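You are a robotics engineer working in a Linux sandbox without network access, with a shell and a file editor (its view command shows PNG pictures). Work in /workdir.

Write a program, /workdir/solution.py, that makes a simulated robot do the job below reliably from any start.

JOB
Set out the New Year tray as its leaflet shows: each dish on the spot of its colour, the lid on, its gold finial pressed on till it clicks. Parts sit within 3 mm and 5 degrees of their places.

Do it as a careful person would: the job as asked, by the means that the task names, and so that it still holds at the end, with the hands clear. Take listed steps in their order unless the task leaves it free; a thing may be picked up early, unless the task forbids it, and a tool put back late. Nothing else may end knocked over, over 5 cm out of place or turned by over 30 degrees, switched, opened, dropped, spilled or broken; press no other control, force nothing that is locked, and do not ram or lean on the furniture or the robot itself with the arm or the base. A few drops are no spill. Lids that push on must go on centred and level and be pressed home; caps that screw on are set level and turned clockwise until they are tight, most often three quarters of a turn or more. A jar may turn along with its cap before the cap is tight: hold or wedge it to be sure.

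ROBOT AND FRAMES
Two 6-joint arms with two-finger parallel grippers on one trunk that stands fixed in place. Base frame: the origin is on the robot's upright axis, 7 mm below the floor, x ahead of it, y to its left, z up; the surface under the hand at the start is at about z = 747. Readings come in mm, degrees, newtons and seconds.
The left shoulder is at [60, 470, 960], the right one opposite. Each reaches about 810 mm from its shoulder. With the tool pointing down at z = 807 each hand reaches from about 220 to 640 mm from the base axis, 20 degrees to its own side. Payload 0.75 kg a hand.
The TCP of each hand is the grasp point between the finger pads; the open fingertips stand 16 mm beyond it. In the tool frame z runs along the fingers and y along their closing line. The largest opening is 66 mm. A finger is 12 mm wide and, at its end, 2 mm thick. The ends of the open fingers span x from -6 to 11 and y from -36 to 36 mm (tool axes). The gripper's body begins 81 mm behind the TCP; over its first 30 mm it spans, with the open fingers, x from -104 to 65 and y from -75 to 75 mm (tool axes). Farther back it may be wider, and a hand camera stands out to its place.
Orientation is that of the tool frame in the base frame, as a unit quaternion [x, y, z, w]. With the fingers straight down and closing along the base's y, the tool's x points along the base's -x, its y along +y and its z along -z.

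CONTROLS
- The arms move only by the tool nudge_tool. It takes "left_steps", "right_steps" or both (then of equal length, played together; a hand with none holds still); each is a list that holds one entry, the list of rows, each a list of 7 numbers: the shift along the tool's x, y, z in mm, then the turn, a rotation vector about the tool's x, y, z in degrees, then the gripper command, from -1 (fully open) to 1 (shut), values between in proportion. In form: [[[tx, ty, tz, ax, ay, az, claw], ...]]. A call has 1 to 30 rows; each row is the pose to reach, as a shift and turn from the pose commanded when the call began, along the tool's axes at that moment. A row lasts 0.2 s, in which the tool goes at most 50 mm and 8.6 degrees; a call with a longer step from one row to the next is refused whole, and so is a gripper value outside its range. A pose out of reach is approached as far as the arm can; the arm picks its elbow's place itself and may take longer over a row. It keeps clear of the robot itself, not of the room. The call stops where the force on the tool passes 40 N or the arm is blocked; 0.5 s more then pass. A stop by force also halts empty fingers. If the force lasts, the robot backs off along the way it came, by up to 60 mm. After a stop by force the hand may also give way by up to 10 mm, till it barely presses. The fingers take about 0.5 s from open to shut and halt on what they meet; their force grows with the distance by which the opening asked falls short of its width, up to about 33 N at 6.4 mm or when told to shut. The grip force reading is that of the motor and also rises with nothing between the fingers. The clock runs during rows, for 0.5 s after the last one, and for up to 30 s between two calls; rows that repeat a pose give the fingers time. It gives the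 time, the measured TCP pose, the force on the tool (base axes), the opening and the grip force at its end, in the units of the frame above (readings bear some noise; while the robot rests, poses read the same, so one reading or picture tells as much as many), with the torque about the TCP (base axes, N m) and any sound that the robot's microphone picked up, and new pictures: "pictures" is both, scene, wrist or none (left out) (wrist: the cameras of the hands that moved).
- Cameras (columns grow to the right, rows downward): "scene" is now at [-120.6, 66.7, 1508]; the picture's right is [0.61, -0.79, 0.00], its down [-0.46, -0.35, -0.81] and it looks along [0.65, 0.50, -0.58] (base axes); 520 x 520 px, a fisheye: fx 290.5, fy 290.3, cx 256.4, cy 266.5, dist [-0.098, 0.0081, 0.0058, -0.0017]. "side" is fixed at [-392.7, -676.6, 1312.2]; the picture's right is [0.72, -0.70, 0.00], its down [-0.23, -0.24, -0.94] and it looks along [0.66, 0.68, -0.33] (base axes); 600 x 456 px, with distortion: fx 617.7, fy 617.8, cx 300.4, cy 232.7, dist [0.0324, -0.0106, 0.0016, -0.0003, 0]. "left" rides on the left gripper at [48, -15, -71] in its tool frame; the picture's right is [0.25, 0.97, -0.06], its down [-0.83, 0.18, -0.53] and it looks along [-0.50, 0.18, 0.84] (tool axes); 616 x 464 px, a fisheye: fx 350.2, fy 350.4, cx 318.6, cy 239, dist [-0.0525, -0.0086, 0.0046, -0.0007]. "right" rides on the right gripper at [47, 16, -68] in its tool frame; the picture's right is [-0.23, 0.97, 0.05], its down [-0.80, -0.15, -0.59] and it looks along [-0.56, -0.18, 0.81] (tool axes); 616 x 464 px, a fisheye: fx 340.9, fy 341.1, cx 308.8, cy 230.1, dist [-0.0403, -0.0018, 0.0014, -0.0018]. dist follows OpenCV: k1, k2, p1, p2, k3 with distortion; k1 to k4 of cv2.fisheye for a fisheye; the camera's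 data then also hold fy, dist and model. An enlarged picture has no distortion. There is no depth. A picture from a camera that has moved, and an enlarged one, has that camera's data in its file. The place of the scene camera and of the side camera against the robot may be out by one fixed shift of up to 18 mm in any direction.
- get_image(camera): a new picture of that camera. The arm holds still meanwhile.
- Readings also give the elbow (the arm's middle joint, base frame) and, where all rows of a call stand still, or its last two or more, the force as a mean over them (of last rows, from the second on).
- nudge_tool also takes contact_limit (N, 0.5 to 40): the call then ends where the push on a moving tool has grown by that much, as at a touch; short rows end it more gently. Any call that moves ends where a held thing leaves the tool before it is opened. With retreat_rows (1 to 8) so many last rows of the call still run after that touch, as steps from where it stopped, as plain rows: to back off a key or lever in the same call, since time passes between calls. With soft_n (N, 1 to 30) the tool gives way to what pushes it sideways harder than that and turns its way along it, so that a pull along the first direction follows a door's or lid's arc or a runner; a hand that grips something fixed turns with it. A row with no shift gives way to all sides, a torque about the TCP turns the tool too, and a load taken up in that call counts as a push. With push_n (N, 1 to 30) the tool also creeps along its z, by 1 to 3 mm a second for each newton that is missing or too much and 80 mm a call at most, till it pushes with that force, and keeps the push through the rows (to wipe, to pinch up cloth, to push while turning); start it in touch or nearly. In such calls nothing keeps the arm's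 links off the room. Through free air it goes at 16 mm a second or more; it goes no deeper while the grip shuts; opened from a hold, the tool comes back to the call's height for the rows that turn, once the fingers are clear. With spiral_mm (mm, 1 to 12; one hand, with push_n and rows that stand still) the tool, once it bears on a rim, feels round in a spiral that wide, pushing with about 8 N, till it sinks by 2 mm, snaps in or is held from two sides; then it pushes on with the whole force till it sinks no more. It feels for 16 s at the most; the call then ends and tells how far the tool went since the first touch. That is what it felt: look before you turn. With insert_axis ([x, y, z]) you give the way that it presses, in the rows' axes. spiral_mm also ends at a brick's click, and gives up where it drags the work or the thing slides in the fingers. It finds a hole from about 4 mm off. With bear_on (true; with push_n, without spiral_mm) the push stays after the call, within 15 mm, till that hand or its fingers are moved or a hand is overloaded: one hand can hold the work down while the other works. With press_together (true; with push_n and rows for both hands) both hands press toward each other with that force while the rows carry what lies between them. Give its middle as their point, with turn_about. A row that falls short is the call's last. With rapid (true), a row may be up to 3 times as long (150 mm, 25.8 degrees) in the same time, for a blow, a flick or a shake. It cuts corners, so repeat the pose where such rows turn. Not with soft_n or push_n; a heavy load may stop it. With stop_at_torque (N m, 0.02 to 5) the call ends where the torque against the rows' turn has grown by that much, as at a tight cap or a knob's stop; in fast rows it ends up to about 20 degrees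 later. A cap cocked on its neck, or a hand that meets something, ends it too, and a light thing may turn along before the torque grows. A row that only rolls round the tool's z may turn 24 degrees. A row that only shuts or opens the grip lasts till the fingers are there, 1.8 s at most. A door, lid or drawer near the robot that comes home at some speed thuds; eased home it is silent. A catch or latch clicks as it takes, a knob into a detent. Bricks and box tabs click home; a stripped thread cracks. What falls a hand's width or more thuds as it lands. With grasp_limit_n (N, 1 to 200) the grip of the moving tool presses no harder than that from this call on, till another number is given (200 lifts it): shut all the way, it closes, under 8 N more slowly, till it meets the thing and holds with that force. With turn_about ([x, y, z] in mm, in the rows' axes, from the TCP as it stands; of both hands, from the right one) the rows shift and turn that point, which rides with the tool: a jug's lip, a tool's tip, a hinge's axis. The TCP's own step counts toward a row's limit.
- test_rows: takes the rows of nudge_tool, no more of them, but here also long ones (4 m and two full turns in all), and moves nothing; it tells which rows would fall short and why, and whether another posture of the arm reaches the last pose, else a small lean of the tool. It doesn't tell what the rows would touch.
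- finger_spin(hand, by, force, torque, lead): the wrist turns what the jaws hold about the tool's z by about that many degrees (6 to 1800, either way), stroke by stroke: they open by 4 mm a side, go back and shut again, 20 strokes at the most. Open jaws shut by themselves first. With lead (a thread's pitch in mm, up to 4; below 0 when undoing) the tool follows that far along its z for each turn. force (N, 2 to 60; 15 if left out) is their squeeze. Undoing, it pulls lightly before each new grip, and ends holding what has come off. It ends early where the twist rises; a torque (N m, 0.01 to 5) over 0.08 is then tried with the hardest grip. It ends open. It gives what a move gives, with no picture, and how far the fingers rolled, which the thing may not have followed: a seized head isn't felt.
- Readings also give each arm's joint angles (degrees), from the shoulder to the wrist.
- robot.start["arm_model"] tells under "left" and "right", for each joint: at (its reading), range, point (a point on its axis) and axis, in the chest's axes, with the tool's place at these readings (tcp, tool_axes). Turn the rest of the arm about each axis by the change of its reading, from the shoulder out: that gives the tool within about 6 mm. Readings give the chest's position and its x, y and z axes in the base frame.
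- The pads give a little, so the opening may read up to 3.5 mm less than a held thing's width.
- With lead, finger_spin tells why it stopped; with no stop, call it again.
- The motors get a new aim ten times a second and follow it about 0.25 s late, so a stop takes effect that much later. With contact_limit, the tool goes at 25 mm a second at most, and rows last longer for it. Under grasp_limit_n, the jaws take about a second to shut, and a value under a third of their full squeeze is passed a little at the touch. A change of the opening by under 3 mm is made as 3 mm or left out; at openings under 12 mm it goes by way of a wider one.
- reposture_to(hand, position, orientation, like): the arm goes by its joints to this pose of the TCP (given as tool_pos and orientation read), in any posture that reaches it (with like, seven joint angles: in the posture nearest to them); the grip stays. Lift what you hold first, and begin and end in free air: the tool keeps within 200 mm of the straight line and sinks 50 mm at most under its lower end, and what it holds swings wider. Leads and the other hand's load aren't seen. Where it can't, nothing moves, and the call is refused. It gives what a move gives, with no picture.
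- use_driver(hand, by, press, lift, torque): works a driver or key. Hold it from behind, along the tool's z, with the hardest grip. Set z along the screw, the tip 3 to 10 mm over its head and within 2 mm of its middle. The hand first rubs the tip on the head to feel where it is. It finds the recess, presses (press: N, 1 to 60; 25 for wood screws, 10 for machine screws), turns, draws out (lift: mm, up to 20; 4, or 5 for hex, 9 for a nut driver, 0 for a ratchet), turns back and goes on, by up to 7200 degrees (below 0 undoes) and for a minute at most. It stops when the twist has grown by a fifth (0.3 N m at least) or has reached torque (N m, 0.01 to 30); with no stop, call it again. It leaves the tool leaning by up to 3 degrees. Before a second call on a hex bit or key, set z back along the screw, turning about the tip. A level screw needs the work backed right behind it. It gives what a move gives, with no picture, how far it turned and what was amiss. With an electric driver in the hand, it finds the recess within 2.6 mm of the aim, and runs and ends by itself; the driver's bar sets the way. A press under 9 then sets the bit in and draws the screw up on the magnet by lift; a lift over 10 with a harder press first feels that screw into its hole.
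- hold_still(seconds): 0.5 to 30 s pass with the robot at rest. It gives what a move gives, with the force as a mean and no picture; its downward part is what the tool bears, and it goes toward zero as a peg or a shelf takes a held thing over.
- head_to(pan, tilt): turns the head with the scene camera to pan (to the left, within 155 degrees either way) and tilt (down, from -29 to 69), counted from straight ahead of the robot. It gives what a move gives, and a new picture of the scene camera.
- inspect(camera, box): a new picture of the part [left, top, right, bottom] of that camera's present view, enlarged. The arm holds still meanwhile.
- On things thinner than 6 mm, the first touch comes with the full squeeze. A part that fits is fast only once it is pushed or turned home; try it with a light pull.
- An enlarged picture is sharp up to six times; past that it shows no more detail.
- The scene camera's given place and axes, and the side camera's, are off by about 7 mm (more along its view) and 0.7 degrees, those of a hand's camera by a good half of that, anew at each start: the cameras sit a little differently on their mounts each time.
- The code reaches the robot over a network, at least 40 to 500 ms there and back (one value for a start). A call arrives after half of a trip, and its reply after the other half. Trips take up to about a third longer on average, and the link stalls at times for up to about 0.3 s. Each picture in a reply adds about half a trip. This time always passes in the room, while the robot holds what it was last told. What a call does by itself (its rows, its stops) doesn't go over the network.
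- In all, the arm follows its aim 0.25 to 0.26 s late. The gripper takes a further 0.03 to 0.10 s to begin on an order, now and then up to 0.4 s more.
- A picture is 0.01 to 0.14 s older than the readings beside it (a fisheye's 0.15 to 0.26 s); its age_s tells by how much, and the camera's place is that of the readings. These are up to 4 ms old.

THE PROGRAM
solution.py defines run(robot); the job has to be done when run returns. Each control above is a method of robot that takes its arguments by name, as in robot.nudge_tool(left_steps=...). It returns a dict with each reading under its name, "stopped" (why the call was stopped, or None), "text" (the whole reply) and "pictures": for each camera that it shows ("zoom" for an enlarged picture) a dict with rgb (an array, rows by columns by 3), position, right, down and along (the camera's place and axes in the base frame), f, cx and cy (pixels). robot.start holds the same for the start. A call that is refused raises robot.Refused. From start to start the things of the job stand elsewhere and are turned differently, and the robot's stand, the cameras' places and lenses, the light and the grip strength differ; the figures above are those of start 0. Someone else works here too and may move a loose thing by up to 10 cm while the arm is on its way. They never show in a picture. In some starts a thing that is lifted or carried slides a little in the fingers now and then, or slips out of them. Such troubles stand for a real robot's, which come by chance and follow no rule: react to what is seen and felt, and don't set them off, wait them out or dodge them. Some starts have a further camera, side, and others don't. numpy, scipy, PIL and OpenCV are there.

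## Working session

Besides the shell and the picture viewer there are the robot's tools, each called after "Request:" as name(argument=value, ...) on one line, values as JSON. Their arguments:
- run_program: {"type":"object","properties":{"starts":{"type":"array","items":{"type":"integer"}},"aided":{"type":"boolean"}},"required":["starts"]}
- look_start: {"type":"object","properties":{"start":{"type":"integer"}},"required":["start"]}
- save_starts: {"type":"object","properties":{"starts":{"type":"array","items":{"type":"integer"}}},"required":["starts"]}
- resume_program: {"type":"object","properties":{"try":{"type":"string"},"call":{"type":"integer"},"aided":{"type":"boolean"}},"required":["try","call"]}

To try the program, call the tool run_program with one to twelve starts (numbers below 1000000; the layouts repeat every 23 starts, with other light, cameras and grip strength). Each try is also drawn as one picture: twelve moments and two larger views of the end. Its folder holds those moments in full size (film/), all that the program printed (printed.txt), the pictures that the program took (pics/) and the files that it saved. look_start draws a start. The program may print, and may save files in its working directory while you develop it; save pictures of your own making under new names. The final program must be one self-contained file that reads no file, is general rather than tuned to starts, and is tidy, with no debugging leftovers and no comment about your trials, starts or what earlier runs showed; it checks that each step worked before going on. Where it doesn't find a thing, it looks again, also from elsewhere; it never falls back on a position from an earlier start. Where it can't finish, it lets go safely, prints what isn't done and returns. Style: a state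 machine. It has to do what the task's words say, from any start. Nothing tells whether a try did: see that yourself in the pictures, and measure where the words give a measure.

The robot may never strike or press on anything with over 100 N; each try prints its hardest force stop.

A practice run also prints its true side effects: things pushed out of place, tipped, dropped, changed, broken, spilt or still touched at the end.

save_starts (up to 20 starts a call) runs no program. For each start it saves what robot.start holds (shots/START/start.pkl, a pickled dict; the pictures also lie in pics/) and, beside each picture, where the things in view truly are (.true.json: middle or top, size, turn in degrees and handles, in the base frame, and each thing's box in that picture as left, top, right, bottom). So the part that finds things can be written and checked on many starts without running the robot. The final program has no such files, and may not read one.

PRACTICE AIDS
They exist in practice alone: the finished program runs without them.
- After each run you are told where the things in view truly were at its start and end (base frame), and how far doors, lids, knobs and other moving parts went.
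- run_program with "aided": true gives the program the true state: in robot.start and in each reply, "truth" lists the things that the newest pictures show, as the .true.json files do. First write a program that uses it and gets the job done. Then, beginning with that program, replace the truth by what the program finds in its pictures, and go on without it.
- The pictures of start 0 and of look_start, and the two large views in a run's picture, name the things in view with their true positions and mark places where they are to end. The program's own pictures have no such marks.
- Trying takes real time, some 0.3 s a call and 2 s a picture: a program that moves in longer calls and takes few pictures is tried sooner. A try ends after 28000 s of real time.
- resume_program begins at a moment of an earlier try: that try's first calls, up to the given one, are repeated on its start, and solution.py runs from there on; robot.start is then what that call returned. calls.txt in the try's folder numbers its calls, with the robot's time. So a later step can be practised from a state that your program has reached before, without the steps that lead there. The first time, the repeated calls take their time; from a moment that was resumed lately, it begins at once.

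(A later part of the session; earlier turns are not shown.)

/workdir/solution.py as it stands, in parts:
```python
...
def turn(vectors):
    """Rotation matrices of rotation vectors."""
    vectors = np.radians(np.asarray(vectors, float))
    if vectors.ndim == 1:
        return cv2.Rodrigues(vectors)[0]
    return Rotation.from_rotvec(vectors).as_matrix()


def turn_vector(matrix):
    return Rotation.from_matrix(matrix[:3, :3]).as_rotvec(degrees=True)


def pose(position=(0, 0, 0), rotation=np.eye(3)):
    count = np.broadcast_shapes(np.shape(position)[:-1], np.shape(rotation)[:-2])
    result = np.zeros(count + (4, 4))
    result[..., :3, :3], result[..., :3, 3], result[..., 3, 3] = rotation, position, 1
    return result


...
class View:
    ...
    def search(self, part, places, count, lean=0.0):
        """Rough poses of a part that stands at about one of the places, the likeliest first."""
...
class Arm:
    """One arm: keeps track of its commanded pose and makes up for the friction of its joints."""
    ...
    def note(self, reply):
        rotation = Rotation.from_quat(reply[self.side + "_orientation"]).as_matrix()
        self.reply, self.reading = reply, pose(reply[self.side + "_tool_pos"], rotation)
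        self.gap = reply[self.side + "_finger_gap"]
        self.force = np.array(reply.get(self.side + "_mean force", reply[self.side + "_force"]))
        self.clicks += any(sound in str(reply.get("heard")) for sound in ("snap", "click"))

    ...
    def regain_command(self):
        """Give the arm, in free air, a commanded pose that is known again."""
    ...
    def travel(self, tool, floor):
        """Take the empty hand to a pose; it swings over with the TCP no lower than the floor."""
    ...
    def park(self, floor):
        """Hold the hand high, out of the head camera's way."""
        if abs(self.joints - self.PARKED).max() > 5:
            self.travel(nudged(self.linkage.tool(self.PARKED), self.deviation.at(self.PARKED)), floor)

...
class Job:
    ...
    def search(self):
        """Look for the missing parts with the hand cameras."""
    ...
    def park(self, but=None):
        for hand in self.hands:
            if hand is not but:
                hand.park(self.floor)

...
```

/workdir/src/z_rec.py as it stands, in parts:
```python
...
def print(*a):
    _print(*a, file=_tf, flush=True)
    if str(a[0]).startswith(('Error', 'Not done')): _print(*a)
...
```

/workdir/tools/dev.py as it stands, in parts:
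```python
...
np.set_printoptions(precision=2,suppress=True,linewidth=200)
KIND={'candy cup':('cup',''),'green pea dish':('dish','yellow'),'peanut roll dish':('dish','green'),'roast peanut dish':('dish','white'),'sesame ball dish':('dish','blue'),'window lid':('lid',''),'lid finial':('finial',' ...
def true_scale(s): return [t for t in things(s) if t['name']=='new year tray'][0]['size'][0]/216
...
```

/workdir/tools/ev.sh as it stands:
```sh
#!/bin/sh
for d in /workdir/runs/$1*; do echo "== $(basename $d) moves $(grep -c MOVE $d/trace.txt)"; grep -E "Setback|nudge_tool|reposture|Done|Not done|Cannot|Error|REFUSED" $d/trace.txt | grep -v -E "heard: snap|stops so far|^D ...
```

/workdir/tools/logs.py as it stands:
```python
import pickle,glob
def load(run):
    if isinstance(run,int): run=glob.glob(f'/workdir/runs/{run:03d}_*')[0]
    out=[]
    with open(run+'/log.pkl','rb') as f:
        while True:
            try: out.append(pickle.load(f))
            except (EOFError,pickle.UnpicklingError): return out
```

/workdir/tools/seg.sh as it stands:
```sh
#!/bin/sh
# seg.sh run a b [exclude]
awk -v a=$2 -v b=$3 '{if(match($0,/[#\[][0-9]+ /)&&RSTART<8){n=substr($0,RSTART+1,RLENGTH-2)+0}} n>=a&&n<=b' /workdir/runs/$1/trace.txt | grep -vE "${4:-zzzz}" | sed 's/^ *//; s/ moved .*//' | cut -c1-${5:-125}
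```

```bash
cd /workdir && export OMP_NUM_THREADS=1 OPENBLAS_NUM_THREADS=1; cat tools/tr.py; python - <<'E'
import sys;sys.path[:0]=['tools']
from logs import load
L=load('runs/022_start8');T=[r['truth'] for a,k,r in L if isinstance(r,dict) and r.get('truth')][-1]
for t in T[:2]+T[-3:]: print(t)
E
tools/ev.sh 022
```

```text
"""truth history: tr.py run name-substring [a b]"""
exec(open('/workdir/tools/dev.py').read())
L=load(glob.glob('/workdir/runs/'+sys.argv[1])[0]);n=0;last=None;a,b=map(int,sys.argv[3:5]) if len(sys.argv)>3 else(0,9999)
for name,k,r in L:
    if name in('mark','start'): continue
    n+=1
    if isinstance(r,dict) and r.get('truth') and r.get('pictures') and a<=n<=b:
        s=[(list(map(int,t['centre'])),int(t['yaw']),t['tilt'],list(map(int,t['foot_top_z']))) for t in r['truth'] if sys.argv[2] in t['name'] and 'board' not in t['name'] and 'leaflet' not in t['name']]
        if s and s!=last: print(n,s);last=s
{'name': 'new year tray', 'centre': [530.0, 197.0, 755.0], 'size': [216.0, 216.0, 22.0], 'yaw': -78.0, 'tilt': 0, 'foot_top_z': [744.0, 766.0]}
{'name': 'candy cup', 'centre': [531.0, 197.0, 769.0], 'size': [58.0, 58.0, 34.0], 'yaw': 101.0, 'tilt': 0, 'foot_top_z': [752.0, 786.0]}
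{'name': 'green pea dish', 'centre': [495.0, 141.0, 769.0], 'size': [64.0, 71.0, 34.0], 'yaw': -123.0, 'tilt': 0, 'foot_top_z': [752.0, 786.0]}
{'name': 'window lid', 'centre': [530.0, 196.0, 781.0], 'size': [216.0, 216.0, 57.0], 'yaw': 123.0, 'tilt': 0, 'foot_top_z': [752.0, 809.0]}
{'name': 'lid finial', 'centre': [530.0, 196.0, 811.0], 'size': [30.0, 30.0, 29.0], 'yaw': -84.0, 'tilt': 0, 'foot_top_z': [797.0, 826.0]}
== 022_start1 moves 19
Setback in approach: the white dish has been moved
== 022_start8 moves 18
Setback in carry: there is no way to carry the white dish
Setback in approach: the finial is not where it was
== 022_start9 moves 20
   [86 nudge_tool] stopped in row 8 (left hand): the held thing left the tool; the commanded pose is now the measured one
Setback in carry: the left arm stopped: stopped in row 8 (left hand): the held thing left the tool; the commanded pose is now the 
   [510 nudge_tool] stopped in row 5 (left hand): the held thing left the tool; the commanded pose is now the measured one
Setback in carry: the left arm stopped: stopped in row 5 (left hand): the held thing left the tool; the commanded pose is now the 
   [563 nudge_tool] stopped in row 6 (left hand): the held thing left the tool; the commanded pose is now the measured one
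Setback in lift: the left arm stopped: stopped in row 6 (left hand): the held thing left the tool; the commanded pose is now the m
```

```bash
cd /workdir && export OMP_NUM_THREADS=1 OPENBLAS_NUM_THREADS=1; cat > tools/audit.py <<'E'
"""audit.py NNN: from aided logs: end errors, bystander moves, held tilt, max force, setbacks"""
import sys,glob,re,numpy as np;sys.path[:0]=['/workdir/tools']
from logs import load
N={'candy cup':'cup','green pea dish':'yellow dish','peanut roll dish':'green dish','roast peanut dish':'white dish','sesame ball dish':'blue dish','window lid':'lid','lid finial':'finial','new year tray':'tray'}
K={'green dish':0,'white dish':45,'blue dish':90,'yellow dish':135}
for d in sorted(glob.glob('/workdir/runs/'+sys.argv[1]+'*')):
    n=0;W={};st='';part='';ev=[];F=(0,0,'');tilts=[];prev=('','')
    for a,k,r in load(d):
        if a=='mark':
            if k['tag']=='state': st,part=k['name'],k['part']
            continue
        n+=a!='start'
        if not isinstance(r,dict): continue
        for s in('left','right'):
            if s+'_force' in r: F=max(F,(round(np.linalg.norm(r[s+'_force'])),n,st+' '+part))
        if not(r.get('truth') and r.get('pictures')): continue
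        for name in N.values():
            now=[t for t in r['truth'] if N.get(t['name'])==name];old=W.setdefault(name,[]);free=list(range(len(old)))
            dist=lambda t,i:np.linalg.norm(np.subtract(t['centre'],old[i]['centre']))
            for t in sorted(now,key=lambda t:min([dist(t,i) for i in free],default=0)):
                if not free or (len(old)<(2 if 'dish' in name else 1) and min(dist(t,i) for i in free)>30): old.append(t);continue
                i=min(free,key=lambda i:dist(t,i));free.remove(i);m=dist(t,i)
                intray=name!='tray' and W.get('tray') and np.linalg.norm(np.subtract(t['centre'],W['tray'][0]['centre'])[:2])<125
                if m>2.5 and name not in(part,prev[1]) and not intray: ev.append('#%d %s moved %.0f in %s %s'%(n,name,m,st,part))
                if name==part and m>0 and t['tilt']>6 and st in('lower','carry','lift','release'): tilts.append('#%d %s %s %d°'%(n,st,name[:3],t['tilt']))
                old[i]=t
        prev=st,part
    T=W['tray'][0];S=T['size'][0]/216;c=np.array(T['centre']);base=c[2]-11*S;E=[]
    for name,ts in W.items():
        for t in ts:
            dy=0
            if name in K:
                dy=(t['yaw']-T['yaw']-K[name]+90)%180-90;a=np.radians(t['yaw']-dy);g=[c[0]+66.35*S*np.cos(a),c[1]+66.35*S*np.sin(a),base+25*S]
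            else: g=[c[0],c[1],base+S*dict(cup=25,lid=36.5,finial=66.8,tray=11)[name]]
            E.append((round(np.linalg.norm(np.subtract(t['centre'],g)),1),name,abs(dy),t['tilt']))
    tr=open(d+'/trace.txt').read()
    print('==',d[14:],'DONE' if '\nDone' in tr else 'NOT DONE','worst %s %s, yaw %d, tilt %d;'%(*max(E)[:2],max(e[2] for e in E),max(e[3] for e in E)),'F',F,'moves',tr.count('MOVE'))
    if ev: print('   by:','; '.join(ev[:6]))
    if tilts: print('   tilts:','; '.join(tilts[:6]))
    n=0;o=[]
    for l in tr.split('\n'):
        m=re.match(r' +[#\[](\d+) ',l);n=m[1] if m else n
        if 'MOVE' in l: p=l.split()[1]
        if l.startswith(('Setback','Cannot','Error','While')): o.append('#%s %s'%(n,re.sub(r'the \w+ arm stopped.*held thing left.*','SLIP '+p,l).replace('Setback in ','').replace('the ','')[:70]))
    if o: print('   '+'; '.join(o[:9]))
E
python tools/audit.py 022; tools/seg.sh 022_start8 205 260 "settle" | head -70
```

```text
== 022_start1 DONE worst 2.0 white dish, yaw 1, tilt 1; F (21, 587, 'press finial') moves 19
   #197 approach: white dish has been moved
== 022_start8 DONE worst 2.1 green dish, yaw 1, tilt 0; F (15, 569, 'lower lid') moves 18
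   tilts: #223 lift whi 16°
   #223 carry: there is no way to carry white dish; #578 approach: finial is not where it was
== 022_start9 DONE worst 1.8 cup, yaw 1, tilt 2; F (20, 622, 'press finial') moves 20
   tilts: #105 lift gre 20°
   #86 carry: SLIP green; #510 carry: SLIP yellow; #563 lift: SLIP lid
#211 choose
MOVE white dish by right from [678.9 -193.2 744.3] to [420.0 0.0 745.5] placing False lean 55 site [-8.7 -20.0 27.3]
#211 approach
#214 sight white dish ok m0.82 n253 sur [3.8 -2.0 -2.3 -1.0 -2.7 1.3]
#214 grasp
#219 sight white dish ok m0.81 n272 sur [3.4 -1.1 -1.1 0.1 -0.5 -0.3]
#221 lift
#223 held m0.81 n141 change [-0.2 -0.5 -0.9 0.7 0.5 -0.5] gap 2.1
#223 carry
Setback in carry: there is no way to carry the white dish
#223 recover
#223 carry
#226 held m0.80 n141 change [-0.1 -0.2 -0.2 0.1 -0.3 0.2] gap 2.1
#226 sight blue dish FAIL m0.76 n132 sur [1.5 -3.0 -0.3 -0.2 0.1 0.8]
#226 sight yellow dish FAIL m0.00 n0 sur [0.0 0.0 0.0 0.0 0.0 0.0]
#226 OFF [0.6 0.5 44.4 0.2 -0.2 -0.3]
#226 lower
#228 held m0.83 n141 change [-0.2 -0.2 -0.1 0.1 -0.2 0.2] gap 2.1
#228 sight blue dish FAIL m0.84 n121 sur [1.2 -2.8 -0.1 -0.2 0.1 0.9]
#228 sight yellow dish FAIL m0.00 n0 sur [0.0 0.0 0.0 0.0 0.0 0.0]
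#228 OFF [-1.0 -0.4 35.3 -0.1 0.2 -0.3]
#230 held m0.80 n140 change [-0.1 -0.1 -0.1 0.1 -0.2 -0.1] gap 2.1
#230 sight blue dish ok m0.91 n228 sur [-1.0 -0.3 0.9 1.1 0.9 0.6]
#230 sight blue dish ok m0.82 n280 sur [-0.5 3.5 -1.5 0.4 1.0 0.7]
#230 OFF [2.0 1.2 -0.4 -0.2 -1.1 -0.4]
#230 release
#235 sight blue dish ok m0.80 n243 sur [1.7 -0.1 -1.2 -0.1 -0.4 1.4]
#235 sight yellow dish ok m0.81 n256 sur [2.6 -2.5 0.0 0.5 0.5 -0.3]
=> white dish parked [2.6 -4.8 0.0 0.0 0.0 0.2] m0.87
#235 survey
discover: was missing {} now {} []
#242 choose
MOVE white dish by right from [409.7 -76.3 745.5] to [380.0 0.0 745.5] placing False lean 0 site [30.3 -8.9 24.0]
#242 approach
#245 sight white dish ok m0.91 n200 sur [-0.6 0.6 -0.5 -0.4 -0.4 -0.0]
#245 grasp
#247 sight white dish ok m0.93 n183 sur [-0.3 -0.7 -0.1 -0.7 0.0 0.1]
#249 lift
#251 held m0.93 n154 change [-0.5 -0.2 -0.3 0.0 -0.6 -0.0] gap 2.1
#251 carry
#254 held m0.94 n154 change [-0.0 -0.1 0.0 0.1 -0.2 0.0] gap 2.1
#254 OFF [0.5 -2.0 43.9 -0.2 0.2 -0.3]
#254 lower
#256 held m0.94 n154 change [0.0 -0.1 -0.0 0.0 -0.1 0.0] gap 2.1
#256 OFF [0.4 0.9 37.0 -0.0 -0.3 0.1]
#258 held m0.93 n154 change [0.0 -0.1 -0.0 0.0 -0.1 0.1] gap 2.1
#258 OFF [1.3 -0.0 0.5 -0.1 -0.4 0.2]
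#258 release
=> white dish parked [-1.3 1.0 0.0 0.0 0.0 0.3] m0.90
```

Request:
run_program(starts=[11,12,13,14,15,16,18,20], aided=true)

```text
start 11: the program ran to its end; ended at 900 s after 520 calls; force stops 0; side effects: none; picture: runs/023_start11/film.png
truly, at the start (base frame, mm): new year tray middle [467.0, 202.0, 768.0], turned -73.0 degrees; candy cup middle [432.0, -43.0, 774.0], turned 17.0 degrees; peanut roll dish middle [568.0, 21.0, 774.0], turned 115.0 degrees; roast peanut dish middle [537.0, -98.0, 774.0], turned -136.0 degrees; sesame ball dish middle [443.0, -188.0, 774.0], turned 128.0 degrees; green pea dish middle [333.0, 9.0, 774.0], turned -82.0 degrees; peanut roll dish middle [370.0, -208.0, 774.0], turned 3.0 degrees; roast peanut dish middle [577.0, -207.0, 774.0], turned 126.0 degrees; sesame ball dish middle [291.0, 95.0, 774.0], turned 155.0 degrees; green pea dish middle [332.0, -79.0, 774.0], turned -67.0 degrees; window lid middle [454.0, 496.0, 786.0], turned -120.0 degrees; lid finial middle [294.0, 319.0, 772.0], turned 96.0 degrees; new year tray board middle [448.0, 166.0, 751.0], turned -89.0 degrees
truly, at the end (base frame, mm): new year tray middle [466.0, 202.0, 768.0], turned -73.0 degrees; candy cup middle [466.0, 202.0, 783.0], turned -13.0 degrees; peanut roll dish middle [445.0, 265.0, 782.0], turned 107.0 degrees; roast peanut dish middle [524.0, 172.0, 782.0], turned -28.0 degrees; sesame ball dish middle [529.0, 221.0, 782.0], turned 17.0 degrees; green pea dish middle [435.0, 144.0, 782.0], turned -118.0 degrees; peanut roll dish middle [485.0, 140.0, 782.0], turned -73.0 degrees; roast peanut dish middle [408.0, 232.0, 782.0], turned 152.0 degrees; sesame ball dish middle [404.0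, 182.0, 782.0], turned -163.0 degrees; green pea dish middle [497.0, 260.0, 782.0], turned 62.0 degrees; window lid middle [465.0, 202.0, 794.0], turned -158.0 degrees; lid finial middle [465.0, 202.0, 824.0], turned 93.0 degrees

start 12: the program ran to its end; ended at 853 s after 409 calls; force stops 0; side effects: none; picture: runs/023_start12/film.png
truly, at the start (base frame, mm): new year tray middle [478.0, 296.0, 755.0], turned -94.0 degrees; candy cup middle [442.0, 51.0, 761.0], turned -97.0 degrees; peanut roll dish middle [340.0, -53.0, 761.0], turned -81.0 degrees; roast peanut dish middle [479.0, 113.0, 761.0], turned 0.0 degrees; sesame ball dish middle [354.0, 45.0, 761.0], turned 47.0 degrees; green pea dish middle [570.0, 16.0, 761.0], turned -85.0 degrees; peanut roll dish middle [453.0, -57.0, 761.0], turned -121.0 degrees; roast peanut dish middle [578.0, 108.0, 761.0], turned 13.0 degrees; sesame ball dish middle [354.0, 155.0, 761.0], turned 141.0 degrees; green pea dish middle [537.0, -95.0, 761.0], turned 86.0 degrees; window lid middle [533.0, 654.0, 774.0], turned -143.0 degrees; lid finial middle [319.0, 252.0, 759.0], turned 38.0 degrees; new year tray board middle [468.0, 280.0, 737.0], turned -93.0 degrees
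truly, at the end (base frame, mm): new year tray middle [477.0, 296.0, 755.0], turned -94.0 degrees; candy cup middle [477.0, 297.0, 770.0], turned -106.0 degrees; peanut roll dish middle [471.0, 227.0, 770.0], turned -94.0 degrees; roast peanut dish middle [522.0, 243.0, 770.0], turned -49.0 degrees; sesame ball dish middle [546.0, 291.0, 770.0], turned -4.0 degrees; green pea dish middle [529.0, 341.0, 770.0], turned 41.0 degrees; peanut roll dish middle [483.0, 366.0, 770.0], turned 86.0 degrees; roast peanut dish middle [431.0, 349.0, 770.0], turned 130.0 degrees; sesame ball dish middle [407.0, 302.0, 770.0], turned 176.0 degrees; green pea dish middle [423.0, 251.0, 770.0], turned -140.0 degrees; window lid middle [477.0, 296.0, 782.0], turned 168.0 degrees; lid finial middle [477.0, 296.0, 814.0], turned 66.0 degrees

start 13: the program ran to its end; ended at 878 s after 552 calls; force stops 0; side effects: none; picture: runs/023_start13/film.png
truly, at the start (base frame, mm): new year tray middle [500.0, 182.0, 759.0], turned -89.0 degrees; candy cup middle [487.0, 0.0, 765.0], turned 56.0 degrees; peanut roll dish middle [356.0, 8.0, 765.0], turned 18.0 degrees; roast peanut dish middle [567.0, -38.0, 765.0], turned -10.0 degrees; sesame ball dish middle [574.0, -210.0, 765.0], turned 11.0 degrees; green pea dish middle [543.0, -110.0, 765.0], turned -164.0 degrees; peanut roll dish middle [299.0, -208.0, 765.0], turned -62.0 degrees; roast peanut dish middle [461.0, -207.0, 765.0], turned 100.0 degrees; sesame ball dish middle [336.0, 158.0, 765.0], turned 42.0 degrees; green pea dish middle [326.0, -77.0, 765.0], turned 101.0 degrees; window lid middle [511.0, 503.0, 776.0], turned 92.0 degrees; lid finial middle [356.0, 380.0, 762.0], turned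 51.0 degrees; new year tray board middle [481.0, 148.0, 742.0], turned -94.0 degrees
truly, at the end (base frame, mm): new year tray middle [498.0, 183.0, 759.0], turned -89.0 degrees; candy cup middle [497.0, 184.0, 773.0], turned 46.0 degrees; peanut roll dish middle [496.0, 249.0, 773.0], turned 91.0 degrees; roast peanut dish middle [544.0, 139.0, 773.0], turned -43.0 degrees; sesame ball dish middle [563.0, 185.0, 773.0], turned 1.0 degrees; green pea dish middle [543.0, 230.0, 773.0], turned 46.0 degrees; peanut roll dish middle [500.0, 118.0, 773.0], turned -88.0 degrees; roast peanut dish middle [451.0, 228.0, 773.0], turned 136.0 degrees; sesame ball dish middle [432.0, 183.0, 773.0], turned -179.0 degrees; green pea dish middle [452.0, 137.0, 773.0], turned -134.0 degrees; window lid middle [498.0, 184.0, 784.0], turned 55.0 degrees; lid finial middle [498.0, 184.0, 814.0], turned -16.0 degrees

start 14: the program ran to its end; ended at 746 s after 431 calls; force stops 0; side effects: none; picture: runs/023_start14/film.png
truly, at the start (base frame, mm): new year tray middle [466.0, 280.0, 754.0], turned -92.0 degrees; candy cup middle [442.0, 38.0, 759.0], turned -33.0 degrees; peanut roll dish middle [319.0, 137.0, 759.0], turned -144.0 degrees; roast peanut dish middle [448.0, -60.0, 759.0], turned 156.0 degrees; sesame ball dish middle [527.0, 112.0, 759.0], turned -48.0 degrees; green pea dish middle [294.0, -81.0, 759.0], turned 67.0 degrees; peanut roll dish middle [547.0, 29.0, 759.0], turned 25.0 degrees; roast peanut dish middle [552.0, -99.0, 759.0], turned 167.0 degrees; sesame ball dish middle [426.0, 120.0, 759.0], turned -73.0 degrees; green pea dish middle [317.0, 37.0, 759.0], turned -71.0 degrees; window lid middle [478.0, 522.0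, 771.0], turned 60.0 degrees; lid finial middle [327.0, 550.0, 757.0], turned 2.0 degrees; new year tray board middle [446.0, 276.0, 737.0], turned -94.0 degrees; new year tray leaflet middle [738.0, 245.0, 864.0], turned -96.0 degrees
truly, at the end (base frame, mm): new year tray middle [467.0, 279.0, 754.0], turned -92.0 degrees; candy cup middle [467.0, 279.0, 768.0], turned 8.0 degrees; peanut roll dish middle [466.0, 216.0, 767.0], turned -92.0 degrees; roast peanut dish middle [424.0, 326.0, 767.0], turned 133.0 degrees; sesame ball dish middle [405.0, 281.0, 767.0], turned 177.0 degrees; green pea dish middle [421.0, 236.0, 767.0], turned -138.0 degrees; peanut roll dish middle [469.0, 343.0, 767.0], turned 88.0 degrees; roast peanut dish middle [510.0, 232.0, 767.0], turned -47.0 degrees; sesame ball dish middle [529.0, 277.0, 767.0], turned -2.0 degrees; green pea dish middle [513.0, 323.0, 767.0], turned 43.0 degrees; window lid middle [467.0, 279.0, 778.0], turned 31.0 degrees; lid finial middle [467.0, 279.0, 807.0], turned -34.0 degrees

start 15: the program ran to its end; ended at 518 s after 325 calls; force stops 0; side effects: festive dish6 is still touched; picture: runs/023_start15/film.png
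truly, at the start (base frame, mm): new year tray middle [475.0, 324.0, 766.0], turned -83.0 degrees; candy cup middle [462.0, -16.0, 772.0], turned -160.0 degrees; peanut roll dish middle [555.0, 147.0, 772.0], turned 73.0 degrees; roast peanut dish middle [306.0, 267.0, 772.0], turned 98.0 degrees; sesame ball dish middle [590.0, 42.0, 772.0], turned -78.0 degrees; green pea dish middle [333.0, -62.0, 772.0], turned 162.0 degrees; peanut roll dish middle [371.0, 40.0, 772.0], turned 145.0 degrees; roast peanut dish middle [446.0, 120.0, 772.0], turned -48.0 degrees; sesame ball dish middle [626.0, -60.0, 772.0], turned -143.0 degrees; green pea dish middle [315.0, 137.0, 772.0], turned 20.0 degrees; window lid middle [460.0, 641.0, 783.0], turned -116.0 degrees; lid finial middle [343.0, 360.0, 769.0], turned 77.0 degrees; new year tray board middle [467.0, 296.0, 748.0], turned -90.0 degrees
truly, at the end (base frame, mm): new year tray middle [475.0, 324.0, 766.0], turned -83.0 degrees; candy cup middle [476.0, 324.0, 781.0], turned 154.0 degrees; peanut roll dish middle [468.0, 391.0, 780.0], turned 97.0 degrees; roast peanut dish middle [422.0, 365.0, 780.0], turned 142.0 degrees; sesame ball dish middle [409.0, 317.0, 780.0], turned -173.0 degrees; green pea dish middle [333.0, -62.0, 772.0], turned 162.0 degrees; peanut roll dish middle [482.0, 257.0, 780.0], turned -83.0 degrees; roast peanut dish middle [527.0, 283.0, 780.0], turned -39.0 degrees; sesame ball dish middle [341.0, -447.0, 1150.0], turned 28.0 degrees; green pea dish middle [315.0, 137.0, 772.0], turned 20.0 degrees; window lid middle [460.0, 641.0, 783.0], turned -116.0 degrees; lid finial middle [343.0, 360.0, 769.0], turned 77.0 degrees
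Not done: blue dish, yellow dish, lid, finial

start 16: the program ran to its end; ended at 781 s after 471 calls; force stops 0; side effects: none; picture: runs/023_start16/film.png
truly, at the start (base frame, mm): new year tray middle [483.0, 220.0, 757.0], turned -96.0 degrees; candy cup middle [308.0, 240.0, 763.0], turned -121.0 degrees; peanut roll dish middle [561.0, 62.0, 763.0], turned -159.0 degrees; roast peanut dish middle [545.0, -39.0, 763.0], turned -31.0 degrees; sesame ball dish middle [589.0, -161.0, 763.0], turned -169.0 degrees; green pea dish middle [467.0, 44.0, 763.0], turned -11.0 degrees; peanut roll dish middle [352.0, -30.0, 763.0], turned 159.0 degrees; roast peanut dish middle [456.0, -145.0, 763.0], turned -168.0 degrees; sesame ball dish middle [325.0, 62.0, 763.0], turned -45.0 degrees; green pea dish middle [346.0, -105.0, 763.0], turned -75.0 degrees; window lid middle [548.0, 551.0, 773.0], turned -112.0 degrees; lid finial middle [457.0, 421.0, 760.0], turned -133.0 degrees; new year tray board middle [475.0, 215.0, 741.0], turned -95.0 degrees
truly, at the end (base frame, mm): new year tray middle [483.0, 220.0, 757.0], turned -96.0 degrees; candy cup middle [482.0, 220.0, 771.0], turned -109.0 degrees; peanut roll dish middle [489.0, 280.0, 770.0], turned 84.0 degrees; roast peanut dish middle [521.0, 173.0, 771.0], turned -51.0 degrees; sesame ball dish middle [422.0, 225.0, 770.0], turned 174.0 degrees; green pea dish middle [529.0, 259.0, 771.0], turned 39.0 degrees; peanut roll dish middle [476.0, 159.0, 770.0], turned -96.0 degrees; roast peanut dish middle [443.0, 267.0, 770.0], turned 129.0 degrees; sesame ball dish middle [542.0, 214.0, 770.0], turned -6.0 degrees; green pea dish middle [435.0, 181.0, 771.0], turned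 -141.0 degrees; window lid middle [482.0, 220.0, 781.0], turned -158.0 degrees; lid finial middle [482.0, 220.0, 808.0], turned -159.0 degrees

start 18: the program ran to its end; ended at 887 s after 540 calls; force stops 0; side effects: none; picture: runs/023_start18/film.png
truly, at the start (base frame, mm): new year tray middle [472.0, 230.0, 756.0], turned -79.0 degrees; candy cup middle [439.0, -7.0, 763.0], turned 98.0 degrees; peanut roll dish middle [555.0, 67.0, 763.0], turned -177.0 degrees; roast peanut dish middle [330.0, -9.0, 763.0], turned -157.0 degrees; sesame ball dish middle [573.0, -35.0, 763.0], turned 142.0 degrees; green pea dish middle [334.0, 75.0, 763.0], turned 78.0 degrees; peanut roll dish middle [457.0, -122.0, 763.0], turned -28.0 degrees; roast peanut dish middle [448.0, 63.0, 763.0], turned 160.0 degrees; sesame ball dish middle [571.0, -122.0, 763.0], turned 115.0 degrees; green pea dish middle [344.0, -126.0, 763.0], turned -121.0 degrees; window lid middle [468.0, 534.0, 775.0], turned 144.0 degrees; lid finial middle [461.0, 381.0, 760.0], turned -44.0 degrees; new year tray board middle [442.0, 219.0, 738.0], turned -88.0 degrees
truly, at the end (base frame, mm): new year tray middle [474.0, 229.0, 756.0], turned -80.0 degrees; candy cup middle [475.0, 229.0, 771.0], turned 141.0 degrees; peanut roll dish middle [461.0, 299.0, 771.0], turned 100.0 degrees; roast peanut dish middle [532.0, 189.0, 771.0], turned -36.0 degrees; sesame ball dish middle [544.0, 241.0, 771.0], turned 10.0 degrees; green pea dish middle [515.0, 287.0, 771.0], turned 55.0 degrees; peanut roll dish middle [485.0, 160.0, 771.0], turned -81.0 degrees; roast peanut dish middle [416.0, 270.0, 771.0], turned 145.0 degrees; sesame ball dish middle [404.0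, 217.0, 771.0], turned -170.0 degrees; green pea dish middle [433.0, 171.0, 771.0], turned -125.0 degrees; window lid middle [475.0, 228.0, 783.0], turned 99.0 degrees; lid finial middle [475.0, 228.0, 816.0], turned -66.0 degrees

start 20: the program ran to its end; ended at 820 s after 476 calls; force stops 0; side effects: none; picture: runs/023_start20/film.png
truly, at the start (base frame, mm): new year tray middle [430.0, 212.0, 768.0], turned 89.0 degrees; candy cup middle [451.0, -28.0, 774.0], turned 96.0 degrees; peanut roll dish middle [364.0, -33.0, 774.0], turned -47.0 degrees; roast peanut dish middle [464.0, -115.0, 774.0], turned -1.0 degrees; sesame ball dish middle [571.0, -157.0, 774.0], turned 131.0 degrees; green pea dish middle [555.0, -38.0, 774.0], turned -50.0 degrees; peanut roll dish middle [443.0, 63.0, 774.0], turned -41.0 degrees; roast peanut dish middle [361.0, 52.0, 774.0], turned -15.0 degrees; sesame ball dish middle [576.0, 67.0, 774.0], turned -88.0 degrees; green pea dish middle [306.0, -148.0, 774.0], turned 17.0 degrees; window lid middle [560.0, 542.0, 785.0], turned -65.0 degrees; lid finial middle [397.0, 358.0, 771.0], turned -106.0 degrees; new year tray board middle [474.0, 214.0, 751.0], turned -93.0 degrees
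truly, at the end (base frame, mm): new year tray middle [431.0, 212.0, 768.0], turned 89.0 degrees; candy cup middle [430.0, 212.0, 781.0], turned 68.0 degrees; peanut roll dish middle [432.0, 276.0, 781.0], turned 89.0 degrees; roast peanut dish middle [387.0, 258.0, 781.0], turned 134.0 degrees; sesame ball dish middle [367.0, 212.0, 781.0], turned 179.0 degrees; green pea dish middle [385.0, 167.0, 781.0], turned -136.0 degrees; peanut roll dish middle [430.0, 147.0, 781.0], turned -91.0 degrees; roast peanut dish middle [475.0, 166.0, 781.0], turned -46.0 degrees; sesame ball dish middle [495.0, 210.0, 781.0], turned -1.0 degrees; green pea dish middle [477.0, 257.0, 781.0], turned 44.0 degrees; window lid middle [430.0, 212.0, 793.0], turned -103.0 degrees; lid finial middle [430.0, 212.0, 822.0], turned -124.0 degrees
```

```bash
cd /workdir && python tools/audit.py 023
```

```text
== 023_start11 DONE worst 1.7 green dish, yaw 0, tilt 2; F (22, 514, 'press finial') moves 15
== 023_start12 DONE worst 1.9 yellow dish, yaw 1, tilt 0; F (22, 403, 'press finial') moves 13
   #26 approach: cup has been moved
== 023_start13 DONE worst 1.8 white dish, yaw 1, tilt 0; F (20, 546, 'press finial') moves 16
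   #88 release: green dish does not sit in its place; #149 lower: SLIP green
== 023_start14 DONE worst 1.9 blue dish, yaw 1, tilt 2; F (20, 425, 'press finial') moves 13
== 023_start15 NOT DONE worst 347.4 yellow dish, yaw 70, tilt 2; F (17, 240, 'grasp blue dish') moves 10
   #52 approach: green dish is not where it was; #210 approach: blue dish has been moved; #220 approach: blue dish has been moved; #240 grasp: fingers do not get down on blue dish; #261 grasp: fingers do not get down on blue dish; #291 lower: right arm stopped: out of reach; #317 lower: right arm stopped: out of reach; #318 recover: right arm stopped: out of reach; #319 recover: right arm stopped: out of reach
== 023_start16 DONE worst 2.1 yellow dish, yaw 0, tilt 1; F (22, 465, 'press finial') moves 14
== 023_start18 DONE worst 1.6 green dish, yaw 1, tilt 0; F (21, 534, 'press finial') moves 16
   by: #361 tray moved 3 in lower blue dish
   #117 approach: green dish has been moved; #293 carry: SLIP blue
== 023_start20 DONE worst 1.5 blue dish, yaw 0, tilt 0; F (21, 470, 'press finial') moves 15
   #149 approach: white dish has been moved
```

```bash
cd /workdir && export OMP_NUM_THREADS=1 OPENBLAS_NUM_THREADS=1; tools/seg.sh 023_start15 200 330 "survey|discover|choose" 170 | head -90; python tools/tr.py 023_start15 sesame 200 330 | sed 's/(\[409, 317[^)]*)//' | head -20
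```

```text
#205 take_bearings
#207 sight tray ok m0.68 n512 sur [-13.7 5.9 -8.2 -0.2 0.3 1.6]
#207 approach
#210 sight blue dish ok m0.72 n229 sur [-11.9 2.5 19.8 -0.5 -0.1 -2.0]
Setback in approach: the blue dish has been moved
#210 recover
MOVE blue dish by right from [644.2 -70.3 739.6] to [340.0 50.0 751.6] placing False lean 46 site [0.3 -24.5 28.0]
#217 approach
#220 sight blue dish ok m0.74 n237 sur [-9.5 2.7 18.9 0.1 -1.2 -2.0]
Setback in approach: the blue dish has been moved
#220 recover
MOVE blue dish by right from [644.1 -70.4 739.6] to [340.0 50.0 751.6] placing False lean 46 site [-7.8 -21.1 28.0]
#227 approach
#231 sight blue dish ok m0.87 n131 sur [-7.2 1.9 9.7 1.1 -0.3 -1.0]
#231 grasp
#234 settle 3 calls left 1.2 [0.9 -0.5 2.3 0.3 -0.4 -0.1]
#235 sight blue dish ok m0.87 n155 sur [0.2 -0.0 3.6 0.5 0.0 -0.3]
#240 settle 4 calls left 3.2 [2.2 1.0 6.2 -0.5 -0.7 0.9]
Setback in grasp: the fingers do not get down on the blue dish
#240 recover
#248 take_bearings
#250 sight tray ok m0.73 n407 sur [-12.0 5.6 -15.7 -1.2 0.5 1.3]
#250 approach
#253 sight blue dish ok m0.87 n155 sur [-8.7 1.0 8.5 0.6 -0.2 -1.1]
#253 grasp
#255 settle 2 calls left 1.2 [-0.6 1.1 -0.8 0.0 -0.2 -0.1]
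#256 sight blue dish ok m0.84 n166 sur [0.0 -0.1 5.0 -0.1 -0.1 -0.2]
#261 settle 4 calls left 2.1 [1.1 0.9 4.1 -0.2 -0.3 0.3]
Setback in grasp: the fingers do not get down on the blue dish
#261 recover
MOVE blue dish by right from [635.9 -75.0 739.6] to [340.0 50.0 751.6] placing False lean 36 site [2.0 -25.1 29.9]
#269 approach
#273 sight blue dish ok m0.84 n159 sur [-2.5 -0.7 -1.4 0.6 -0.0 -0.3]
#273 grasp
#276 settle 3 calls left 0.7 [0.7 -0.0 0.3 -0.0 0.1 -0.1]
#277 sight blue dish ok m0.86 n163 sur [0.6 0.6 1.7 0.2 0.1 0.1]
#282 settle 4 calls left 1.6 [1.0 0.9 3.0 0.1 -0.3 -0.2]
#283 lift
#285 held m0.79 n137 change [-1.7 0.5 -0.5 -0.6 -1.7 0.1] gap 2.0
#285 carry
#288 held m0.81 n139 change [-0.1 0.1 -0.0 -0.1 -0.1 -0.1] gap 2.0
#288 sight yellow dish ok m0.95 n177 sur [14.4 -1.8 -0.8 -0.2 -0.4 -0.8]
#288 sight yellow dish ok m0.80 n160 sur [7.0 -2.2 -0.4 -1.4 0.7 0.7]
#288 OFF [-10.7 -1.0 40.3 0.5 0.9 0.2]
#288 lower
#289 settle 1 calls left 1.4 [0.1 -0.3 -2.5 0.1 0.2 -0.2]
#290 held m0.81 n140 change [-0.0 0.0 -0.0 -0.0 -0.0 -0.0] gap 2.0
#290 sight yellow dish ok m0.98 n152 sur [-0.7 0.9 -0.1 0.7 0.2 -0.6]
#290 sight yellow dish ok m0.90 n141 sur [0.8 -2.0 0.1 -1.6 0.5 0.5]
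#290 OFF [0.5 -0.1 36.3 0.2 -0.4 -0.3]
[291 nudge_tool] right hand out of reach, approached as far as the arm can: row 7 (row 7: the arm would meet the robot's body; short by 3.0 mm and 0.0 degrees)
Setback in lower: the right arm stopped: out of reach
#291 recover
#291 carry
#296 held m0.80 n138 change [-0.0 -0.0 -0.0 -0.0 0.0 -0.0] gap 2.0
#296 sight yellow dish ok m0.94 n171 sur [-0.1 1.3 0.5 0.6 -0.1 -0.2]
#296 sight yellow dish ok m0.82 n163 sur [0.5 -1.1 -1.5 -0.5 -0.0 0.0]
#296 OFF [1.4 -4.4 33.5 -1.2 0.3 0.3]
#296 lower
#300 settle 4 calls left 8.2 [0.2 -4.7 -15.9 -1.1 0.6 -0.2]
#301 held m0.81 n139 change [-0.0 0.0 -0.0 0.0 0.0 -0.0] gap 2.0
#301 sight yellow dish ok m0.96 n179 sur [-0.1 0.9 -0.1 0.5 -0.1 0.0]
#301 sight yellow dish ok m0.82 n150 sur [0.2 -1.2 -0.1 -1.1 -0.3 0.1]
#301 OFF [0.1 -5.3 22.8 -1.0 0.5 -0.1]
#305 settle 4 calls left 7.0 [-0.2 -4.1 -13.5 -0.9 0.4 0.0]
#306 held m0.82 n139 change [0.0 -0.0 0.2 0.1 -0.0 0.0] gap 2.0
#306 sight yellow dish ok m0.97 n177 sur [0.1 0.5 -0.2 0.5 -0.1 0.1]
#306 sight yellow dish ok m0.81 n152 sur [0.3 -1.1 0.0 -1.2 -0.2 0.2]
#306 OFF [-0.0 -4.1 24.9 -0.7 0.4 0.2]
#310 settle 4 calls left 7.6 [-2.5 -2.3 -14.7 -1.1 0.5 0.1]
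#311 held m0.83 n139 change [-0.0 0.0 -0.1 -0.1 0.0 0.0] gap 2.0
#311 sight yellow dish ok m0.97 n182 sur [-0.1 1.0 -0.2 0.7 0.0 0.1]
#311 sight yellow dish ok m0.82 n150 sur [0.2 -1.0 0.3 -1.3 -0.2 0.3]
#311 OFF [-2.6 -2.8 24.0 -1.1 0.5 0.1]
#315 settle 4 calls left 7.7 [-1.4 -3.4 -15.1 -0.8 0.3 -0.1]
#316 held m0.81 n139 change [0.0 0.0 0.1 0.0 0.0 0.0] gap 2.0
#316 sight yellow dish ok m0.97 n180 sur [0.0 0.4 -0.8 0.5 0.0 0.1]
#316 sight yellow dish ok m0.82 n148 sur [0.2 -0.9 -0.0 -1.2 -0.1 0.2]
#316 OFF [-1.5 -3.4 23.8 -0.7 0.3 -0.1]
[317 nudge_tool] right hand out of reach, approached as far as the arm can: row 1 (row 1: the arm would meet the robot's body; short by 12.0 mm and 1.0 degrees)
Setback in lower: the right arm stopped: out of reach
#317 recover
[318 nudge_tool] right hand out of reach, approached as far as the arm can: row 1 (row 1: the arm would meet the robot's body; short by 10.0 mm and 1.0 degrees)
Setback in recover: the right arm stopped: out of reach
#318 recover
[319 nudge_tool] right hand out of reach, approached as far as the arm can: row 1 (row 1: the arm would meet the robot's body; short by 10.0 mm and 1.0 degrees)
Setback in recover: the right arm stopped: out of reach
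#319 recover
[320 nudge_tool] right hand out of reach, approached as far as the arm can: row 1 (row 1: the arm would meet the robot's body; short by 11.0 mm and 1.0 degrees)
Setback in recover: the right arm stopped: out of reach
200 [, ([626, -60, 772], -143, 0, [754, 789])]
243 [, ([621, -63, 772], -143, 0, [754, 789])]
264 [, ([618, -65, 772], -143, 0, [754, 789])]
285 [, ([614, -67, 773], -143, 1, [755, 791])]
288 [, ([319, 57, 822], -149, 1, [804, 840])]
290 [, ([329, 58, 818], -149, 1, [800, 836])]
296 [, ([330, 44, 815], -149, 1, [797, 833])]
301 [, ([329, 43, 804], -149, 1, [786, 822])]
306 [, ([329, 44, 807], -149, 0, [789, 824])]
311 [, ([326, 45, 806], -149, 1, [788, 824])]
316 [, ([327, 44, 805], -149, 0, [787, 823])]
```

```bash
cd /workdir && cp solution.py /tmp/keep.py && cat src/[a-y]_*.py > solution.py && cat >> solution.py <<'E'

def run(robot):
    import pickle
    out=[]
    for side,ys in (('right',(-200,-60,80)),('left',(-20,150,330,470,620))):
        h=Arm(robot,side);h.regain_command()
        for y in ys:
          for z in (775,830,880):
            for lean,spin in ((0,0),(0,180),(0,90),(36,0),(36,180),(25,90),(55,0),(55,180)):
                T=[pose([x,y,z],turn([0,180-lean,0])@turn([0,0,spin-(0.1 if spin==180 else 0)])) for x in np.arange(420,125,-10.)]
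                rows=[[*map(float,(inv(h.command)@t)[:3,3]),*map(float,turn_vector(inv(h.command)@t)),0.5] for t in T]
                try: r=robot.test_rows(**{side+'_steps':[rows]})['text']
                except robot.Refused as e: r='REF '+str(e)
                out.append((side,y,z,lean,spin,r))
        h.park(900)
    pickle.dump(out,open('probe.pkl','wb'))
    h=Arm(robot,'right');h.note(robot.hold_still(seconds=0.5));h.regain_command()
    R=turn([0,180-36,0])@turn([0,0,170])
    h.travel(pose([400,0,860],R),900)
    f=open('t.txt','w')
    def go(shifts):
        rows=[[*map(float,h.reading[:3,:3].T@np.array(s,float)),0,0,0,-1] for s in shifts];b=h.reading[:3,3]
        h.note(robot.nudge_tool(right_steps=[rows]));print(shifts[-1],(h.reading[:3,3]-b).round(1),h.reading[:3,3],h.reply['stopped'],[l for l in h.reply['text'].split('\n') if 'reach' in l or 'command' in l],file=f,flush=True)
    go([[-10*k,0,0] for k in range(1,16)]);go([[0,0,0]]*3);go([[0,0,0]]*3);go([[10,0,0],[20,0,0]]);go([[10,0,0],[20,0,0]])
    go([[-20,0,0],[-40,0,0],[-60,0,0],[-80,0,0],[-60,0,0],[-40,0,0],[-20,0,0],[0,0,0]]);go([[0,0,0]]*3);go([[0,0,10],[0,0,20]])
E
```

```text
(no output)
```

Request:
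run_program(starts=[15], aided=true)

```text
start 15: the program ran to its end; ended at 45 s after 209 calls; force stops 0; side effects: none; picture: runs/024_start15/film.png
truly, at the start (base frame, mm): new year tray middle [475.0, 324.0, 766.0], turned -83.0 degrees; candy cup middle [462.0, -16.0, 772.0], turned -160.0 degrees; peanut roll dish middle [555.0, 147.0, 772.0], turned 73.0 degrees; roast peanut dish middle [306.0, 267.0, 772.0], turned 98.0 degrees; sesame ball dish middle [590.0, 42.0, 772.0], turned -78.0 degrees; green pea dish middle [333.0, -62.0, 772.0], turned 162.0 degrees; peanut roll dish middle [371.0, 40.0, 772.0], turned 145.0 degrees; roast peanut dish middle [446.0, 120.0, 772.0], turned -48.0 degrees; sesame ball dish middle [626.0, -60.0, 772.0], turned -143.0 degrees; green pea dish middle [315.0, 137.0, 772.0], turned 20.0 degrees; window lid middle [460.0, 641.0, 783.0], turned -116.0 degrees; lid finial middle [343.0, 360.0, 769.0], turned 77.0 degrees; new year tray board middle [467.0, 296.0, 748.0], turned -90.0 degrees
truly, at the end (base frame, mm): new year tray middle [475.0, 324.0, 766.0], turned -83.0 degrees; candy cup middle [462.0, -16.0, 772.0], turned -160.0 degrees; peanut roll dish middle [555.0, 147.0, 772.0], turned 73.0 degrees; roast peanut dish middle [306.0, 267.0, 772.0], turned 98.0 degrees; sesame ball dish middle [590.0, 42.0, 772.0], turned -78.0 degrees; green pea dish middle [333.0, -62.0, 772.0], turned 162.0 degrees; peanut roll dish middle [371.0, 40.0, 772.0], turned 145.0 degrees; roast peanut dish middle [446.0, 120.0, 772.0], turned -48.0 degrees; sesame ball dish middle [626.0, -60.0, 772.0], turned -143.0 degrees; green pea dish middle [315.0, 137.0, 772.0], turned 20.0 degrees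; window lid middle [460.0, 641.0, 783.0], turned -116.0 degrees; lid finial middle [343.0, 360.0, 769.0], turned 77.0 degrees; new year tray board middle [467.0, 296.0, 748.0], turned -90.0 degrees
```

```bash
cd /workdir && cp /tmp/keep.py solution.py; cat runs/024_start15/t.txt; python - <<'E'
import pickle
o=pickle.load(open('/workdir/runs/024_start15/probe.pkl','rb'))
for x in o[48:52]: print(x[:5],[l[:400] for l in x[5].split('\n') if not l.startswith(('time_s','left_','right_','chest','head'))])
E
```

```text
[-150, 0, 0] [-149.5   -2.9  -13.7] [251.4  -1.6 847.3] None []
[0, 0, 0] [ 0.  -0.1  0. ] [251.4  -1.7 847.3] None []
[0, 0, 0] [0. 0. 0.] [251.4  -1.7 847.3] None []
[20, 0, 0] [18.9 -5.6  0.3] [270.3  -7.3 847.6] None []
[20, 0, 0] [20.2  2.5  7. ] [290.5  -4.8 854.6] None []
[0, 0, 0] [ 1.5 -1.8  1.7] [292.   -6.6 856.3] None []
[0, 0, 0] [ 0.   0.2 -0.1] [292.   -6.4 856.2] None []
[0, 0, 20] [ 0.2 -0.7  5.9] [292.2  -7.1 862.1] None []
('right', 80, 775, 0, 0) ['right hand would fall short: row 1, 2, 3, 4, 5, 6, 7, 8, 9, 10, 11, 12, 23, 24, 25, 26, 27, 28, 29, 30 (row 1: the arm is stretched; short by 181.0 mm and 6.0 degrees; no clear posture reaches the last pose from here)']
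('right', 80, 775, 0, 180) ['right hand would fall short: row 1, 2, 3, 4, 5, 6, 7, 8, 9, 10, 11, 23, 24, 25, 26, 27, 28, 29, 30 (row 1: the arm is stretched; short by 196.0 mm and 166.0 degrees; no clear posture reaches the last pose from here)']
('right', 80, 775, 0, 90) ['right hand would fall short: row 1, 2, 3, 4, 5, 6, 7, 8, 9, 10, 11, 20, 21, 22, 23, 24, 25, 26, 27, 28, 29, 30 (row 1: the arm is stretched; short by 187.0 mm and 79.0 degrees; no clear posture reaches the last pose from here)']
('right', 80, 775, 36, 0) ['right hand would fall short: row 1, 16, 17, 18, 19, 20, 21, 22, 23, 24, 25, 26, 27, 28, 29, 30 (row 1: joint 2 at its end (1 is at the shoulder); short by 12.0 mm and 2.0 degrees; no clear posture reaches the last pose from here)']
```

```bash
cd /workdir && wc -l solution.py && export OMP_NUM_THREADS=1 && cat > /tmp/u3.py <<'E'
exec(open('/workdir/tools/dev.py').read())
import re
o=pickle.load(open('/workdir/runs/024_start15/probe.pkl','rb'));D={}
for side,y,z,lean,spin,r in o:
    m=re.search(r'fall short: row ([\d, ]+)',r);rows=[int(x) for x in m[1].split(',')] if m else []
    k=30
    while k in rows: k-=1
    D.setdefault((side,y,z),[]).append('%4s'%(420-10*(k-1) if 0<k<30 else '-' if k else 'X'))
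print('last ok x for (lean,spin):',[(x[3],x[4]) for x in o[:8]])
for k,v in D.items(): print('%-22s'%str(k),*v)
E
python /tmp/u3.py
```

```text
1959 solution.py
last ok x for (lean,spin): [(0, 0), (0, 180), (0, 90), (36, 0), (36, 180), (25, 90), (55, 0), (55, 180)]
('right', -200, 775)    210  210  240  280  340  390  330  340
('right', -200, 830)    190  190  220  200  200  330  290  340
('right', -200, 880)      -    -    -    -    -  280    -    -
('right', -60, 775)     210  210  240  280  340  360  330  340
('right', -60, 830)     190  190  220  200  200  320  290  340
('right', -60, 880)       -    -    -    -    -  290    -    -
('right', 80, 775)      210  210  240  280    X  290  330    X
('right', 80, 830)      190  190  220  200  200  260  290    X
('right', 80, 880)        -    -    -    -    -  240    -    X
('left', -20, 775)      210  210  240  280  340  290  330  340
('left', -20, 830)      190  190  220  200  200  240  290  340
('left', -20, 880)        -    -    -    -    -    -    -    -
('left', 150, 775)      210  210  240  280  340  290  330  340
('left', 150, 830)      190  190  220  200  200  240  290  340
('left', 150, 880)        -    -    -    -    -    -    -    -
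('left', 330, 775)      210  210  240  280  340  290  400  340
('left', 330, 830)      190  190  220  210  220  240  290  340
('left', 330, 880)        -    -    -  160  150    -  190  200
('left', 470, 775)      240  280  250  280  390  290  350    X
('left', 470, 830)      210    X  230  270  330  280  310    X
('left', 470, 880)      180    X  210  250  310  240  280  340
('left', 620, 775)      210    X  240  280  340  410  390    X
('left', 620, 830)      190    X  140  210    X  300  280    X
('left', 620, 880)        -    X    -    -    X  230  180    X
```

```bash
cd /workdir && export OMP_NUM_THREADS=1 && cat > /tmp/u4.py <<'E'
exec(open('/workdir/tools/dev.py').read())
for run in ('023_start15','022_start9','023_start13','023_start18'):
    L=load('/workdir/runs/'+run);n=0;arm=0
    for a,k,r in L[1:]:
        if a!='mark':
            n+=1
            if isinstance(r,dict) and (r['stopped'] or 'out of reach' in r['text']) and n not in range(317,400): arm=1;print(run,n,'stop')
        elif k['tag']=='follow' and arm:
            arm=0;print('   ',k['n'],'err',k['joints']-k['goal'],'assumed lag',k['before'][1]-k['before'][0],'hi',k['lags'][1])
E
python /tmp/u4.py
```

```text
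023_start15 291 stop
    292 err [-0.09  1.1   0.69 -0.15 -0.65  0.21] assumed lag [-0.08 -1.28 -0.61 -0.02 -0.02  0.02] hi [ 0.05 -0.31 -0.2   0.14  0.17  0.25]
022_start9 86 stop
    87 err [ 0.01  0.33  0.05 -0.06  0.19  0.04] assumed lag [-0.   -1.35 -0.49 -0.01 -0.03 -0.01] hi [ 0.11 -0.37 -0.14  0.12  0.11  0.19]
022_start9 510 stop
    511 err [-0.01  0.16  0.76  0.16 -0.54 -0.36] assumed lag [-0.01 -1.25 -0.51  0.01 -0.09 -0.02] hi [ 0.11 -0.4  -0.12  0.1   0.09  0.11]
022_start9 563 stop
    564 err [-0.05  0.24  0.25  0.07 -0.04  0.13] assumed lag [ 0.   -1.04 -0.37  0.01 -0.09 -0.01] hi [ 0.12 -0.34  0.09  0.09  0.07  0.13]
023_start13 149 stop
    150 err [-0.04  0.27  0.28 -0.05 -0.2  -0.13] assumed lag [ 0.01 -1.26 -0.49  0.01 -0.01 -0.  ] hi [ 0.15 -0.38 -0.08  0.16  0.13  0.21]
023_start18 293 stop
    294 err [-0.02  0.56 -0.2   0.07  0.28 -0.  ] assumed lag [-0.01 -1.51 -0.52  0.01 -0.03  0.01] hi [ 0.05 -0.38 -0.18  0.13  0.16  0.22]
```

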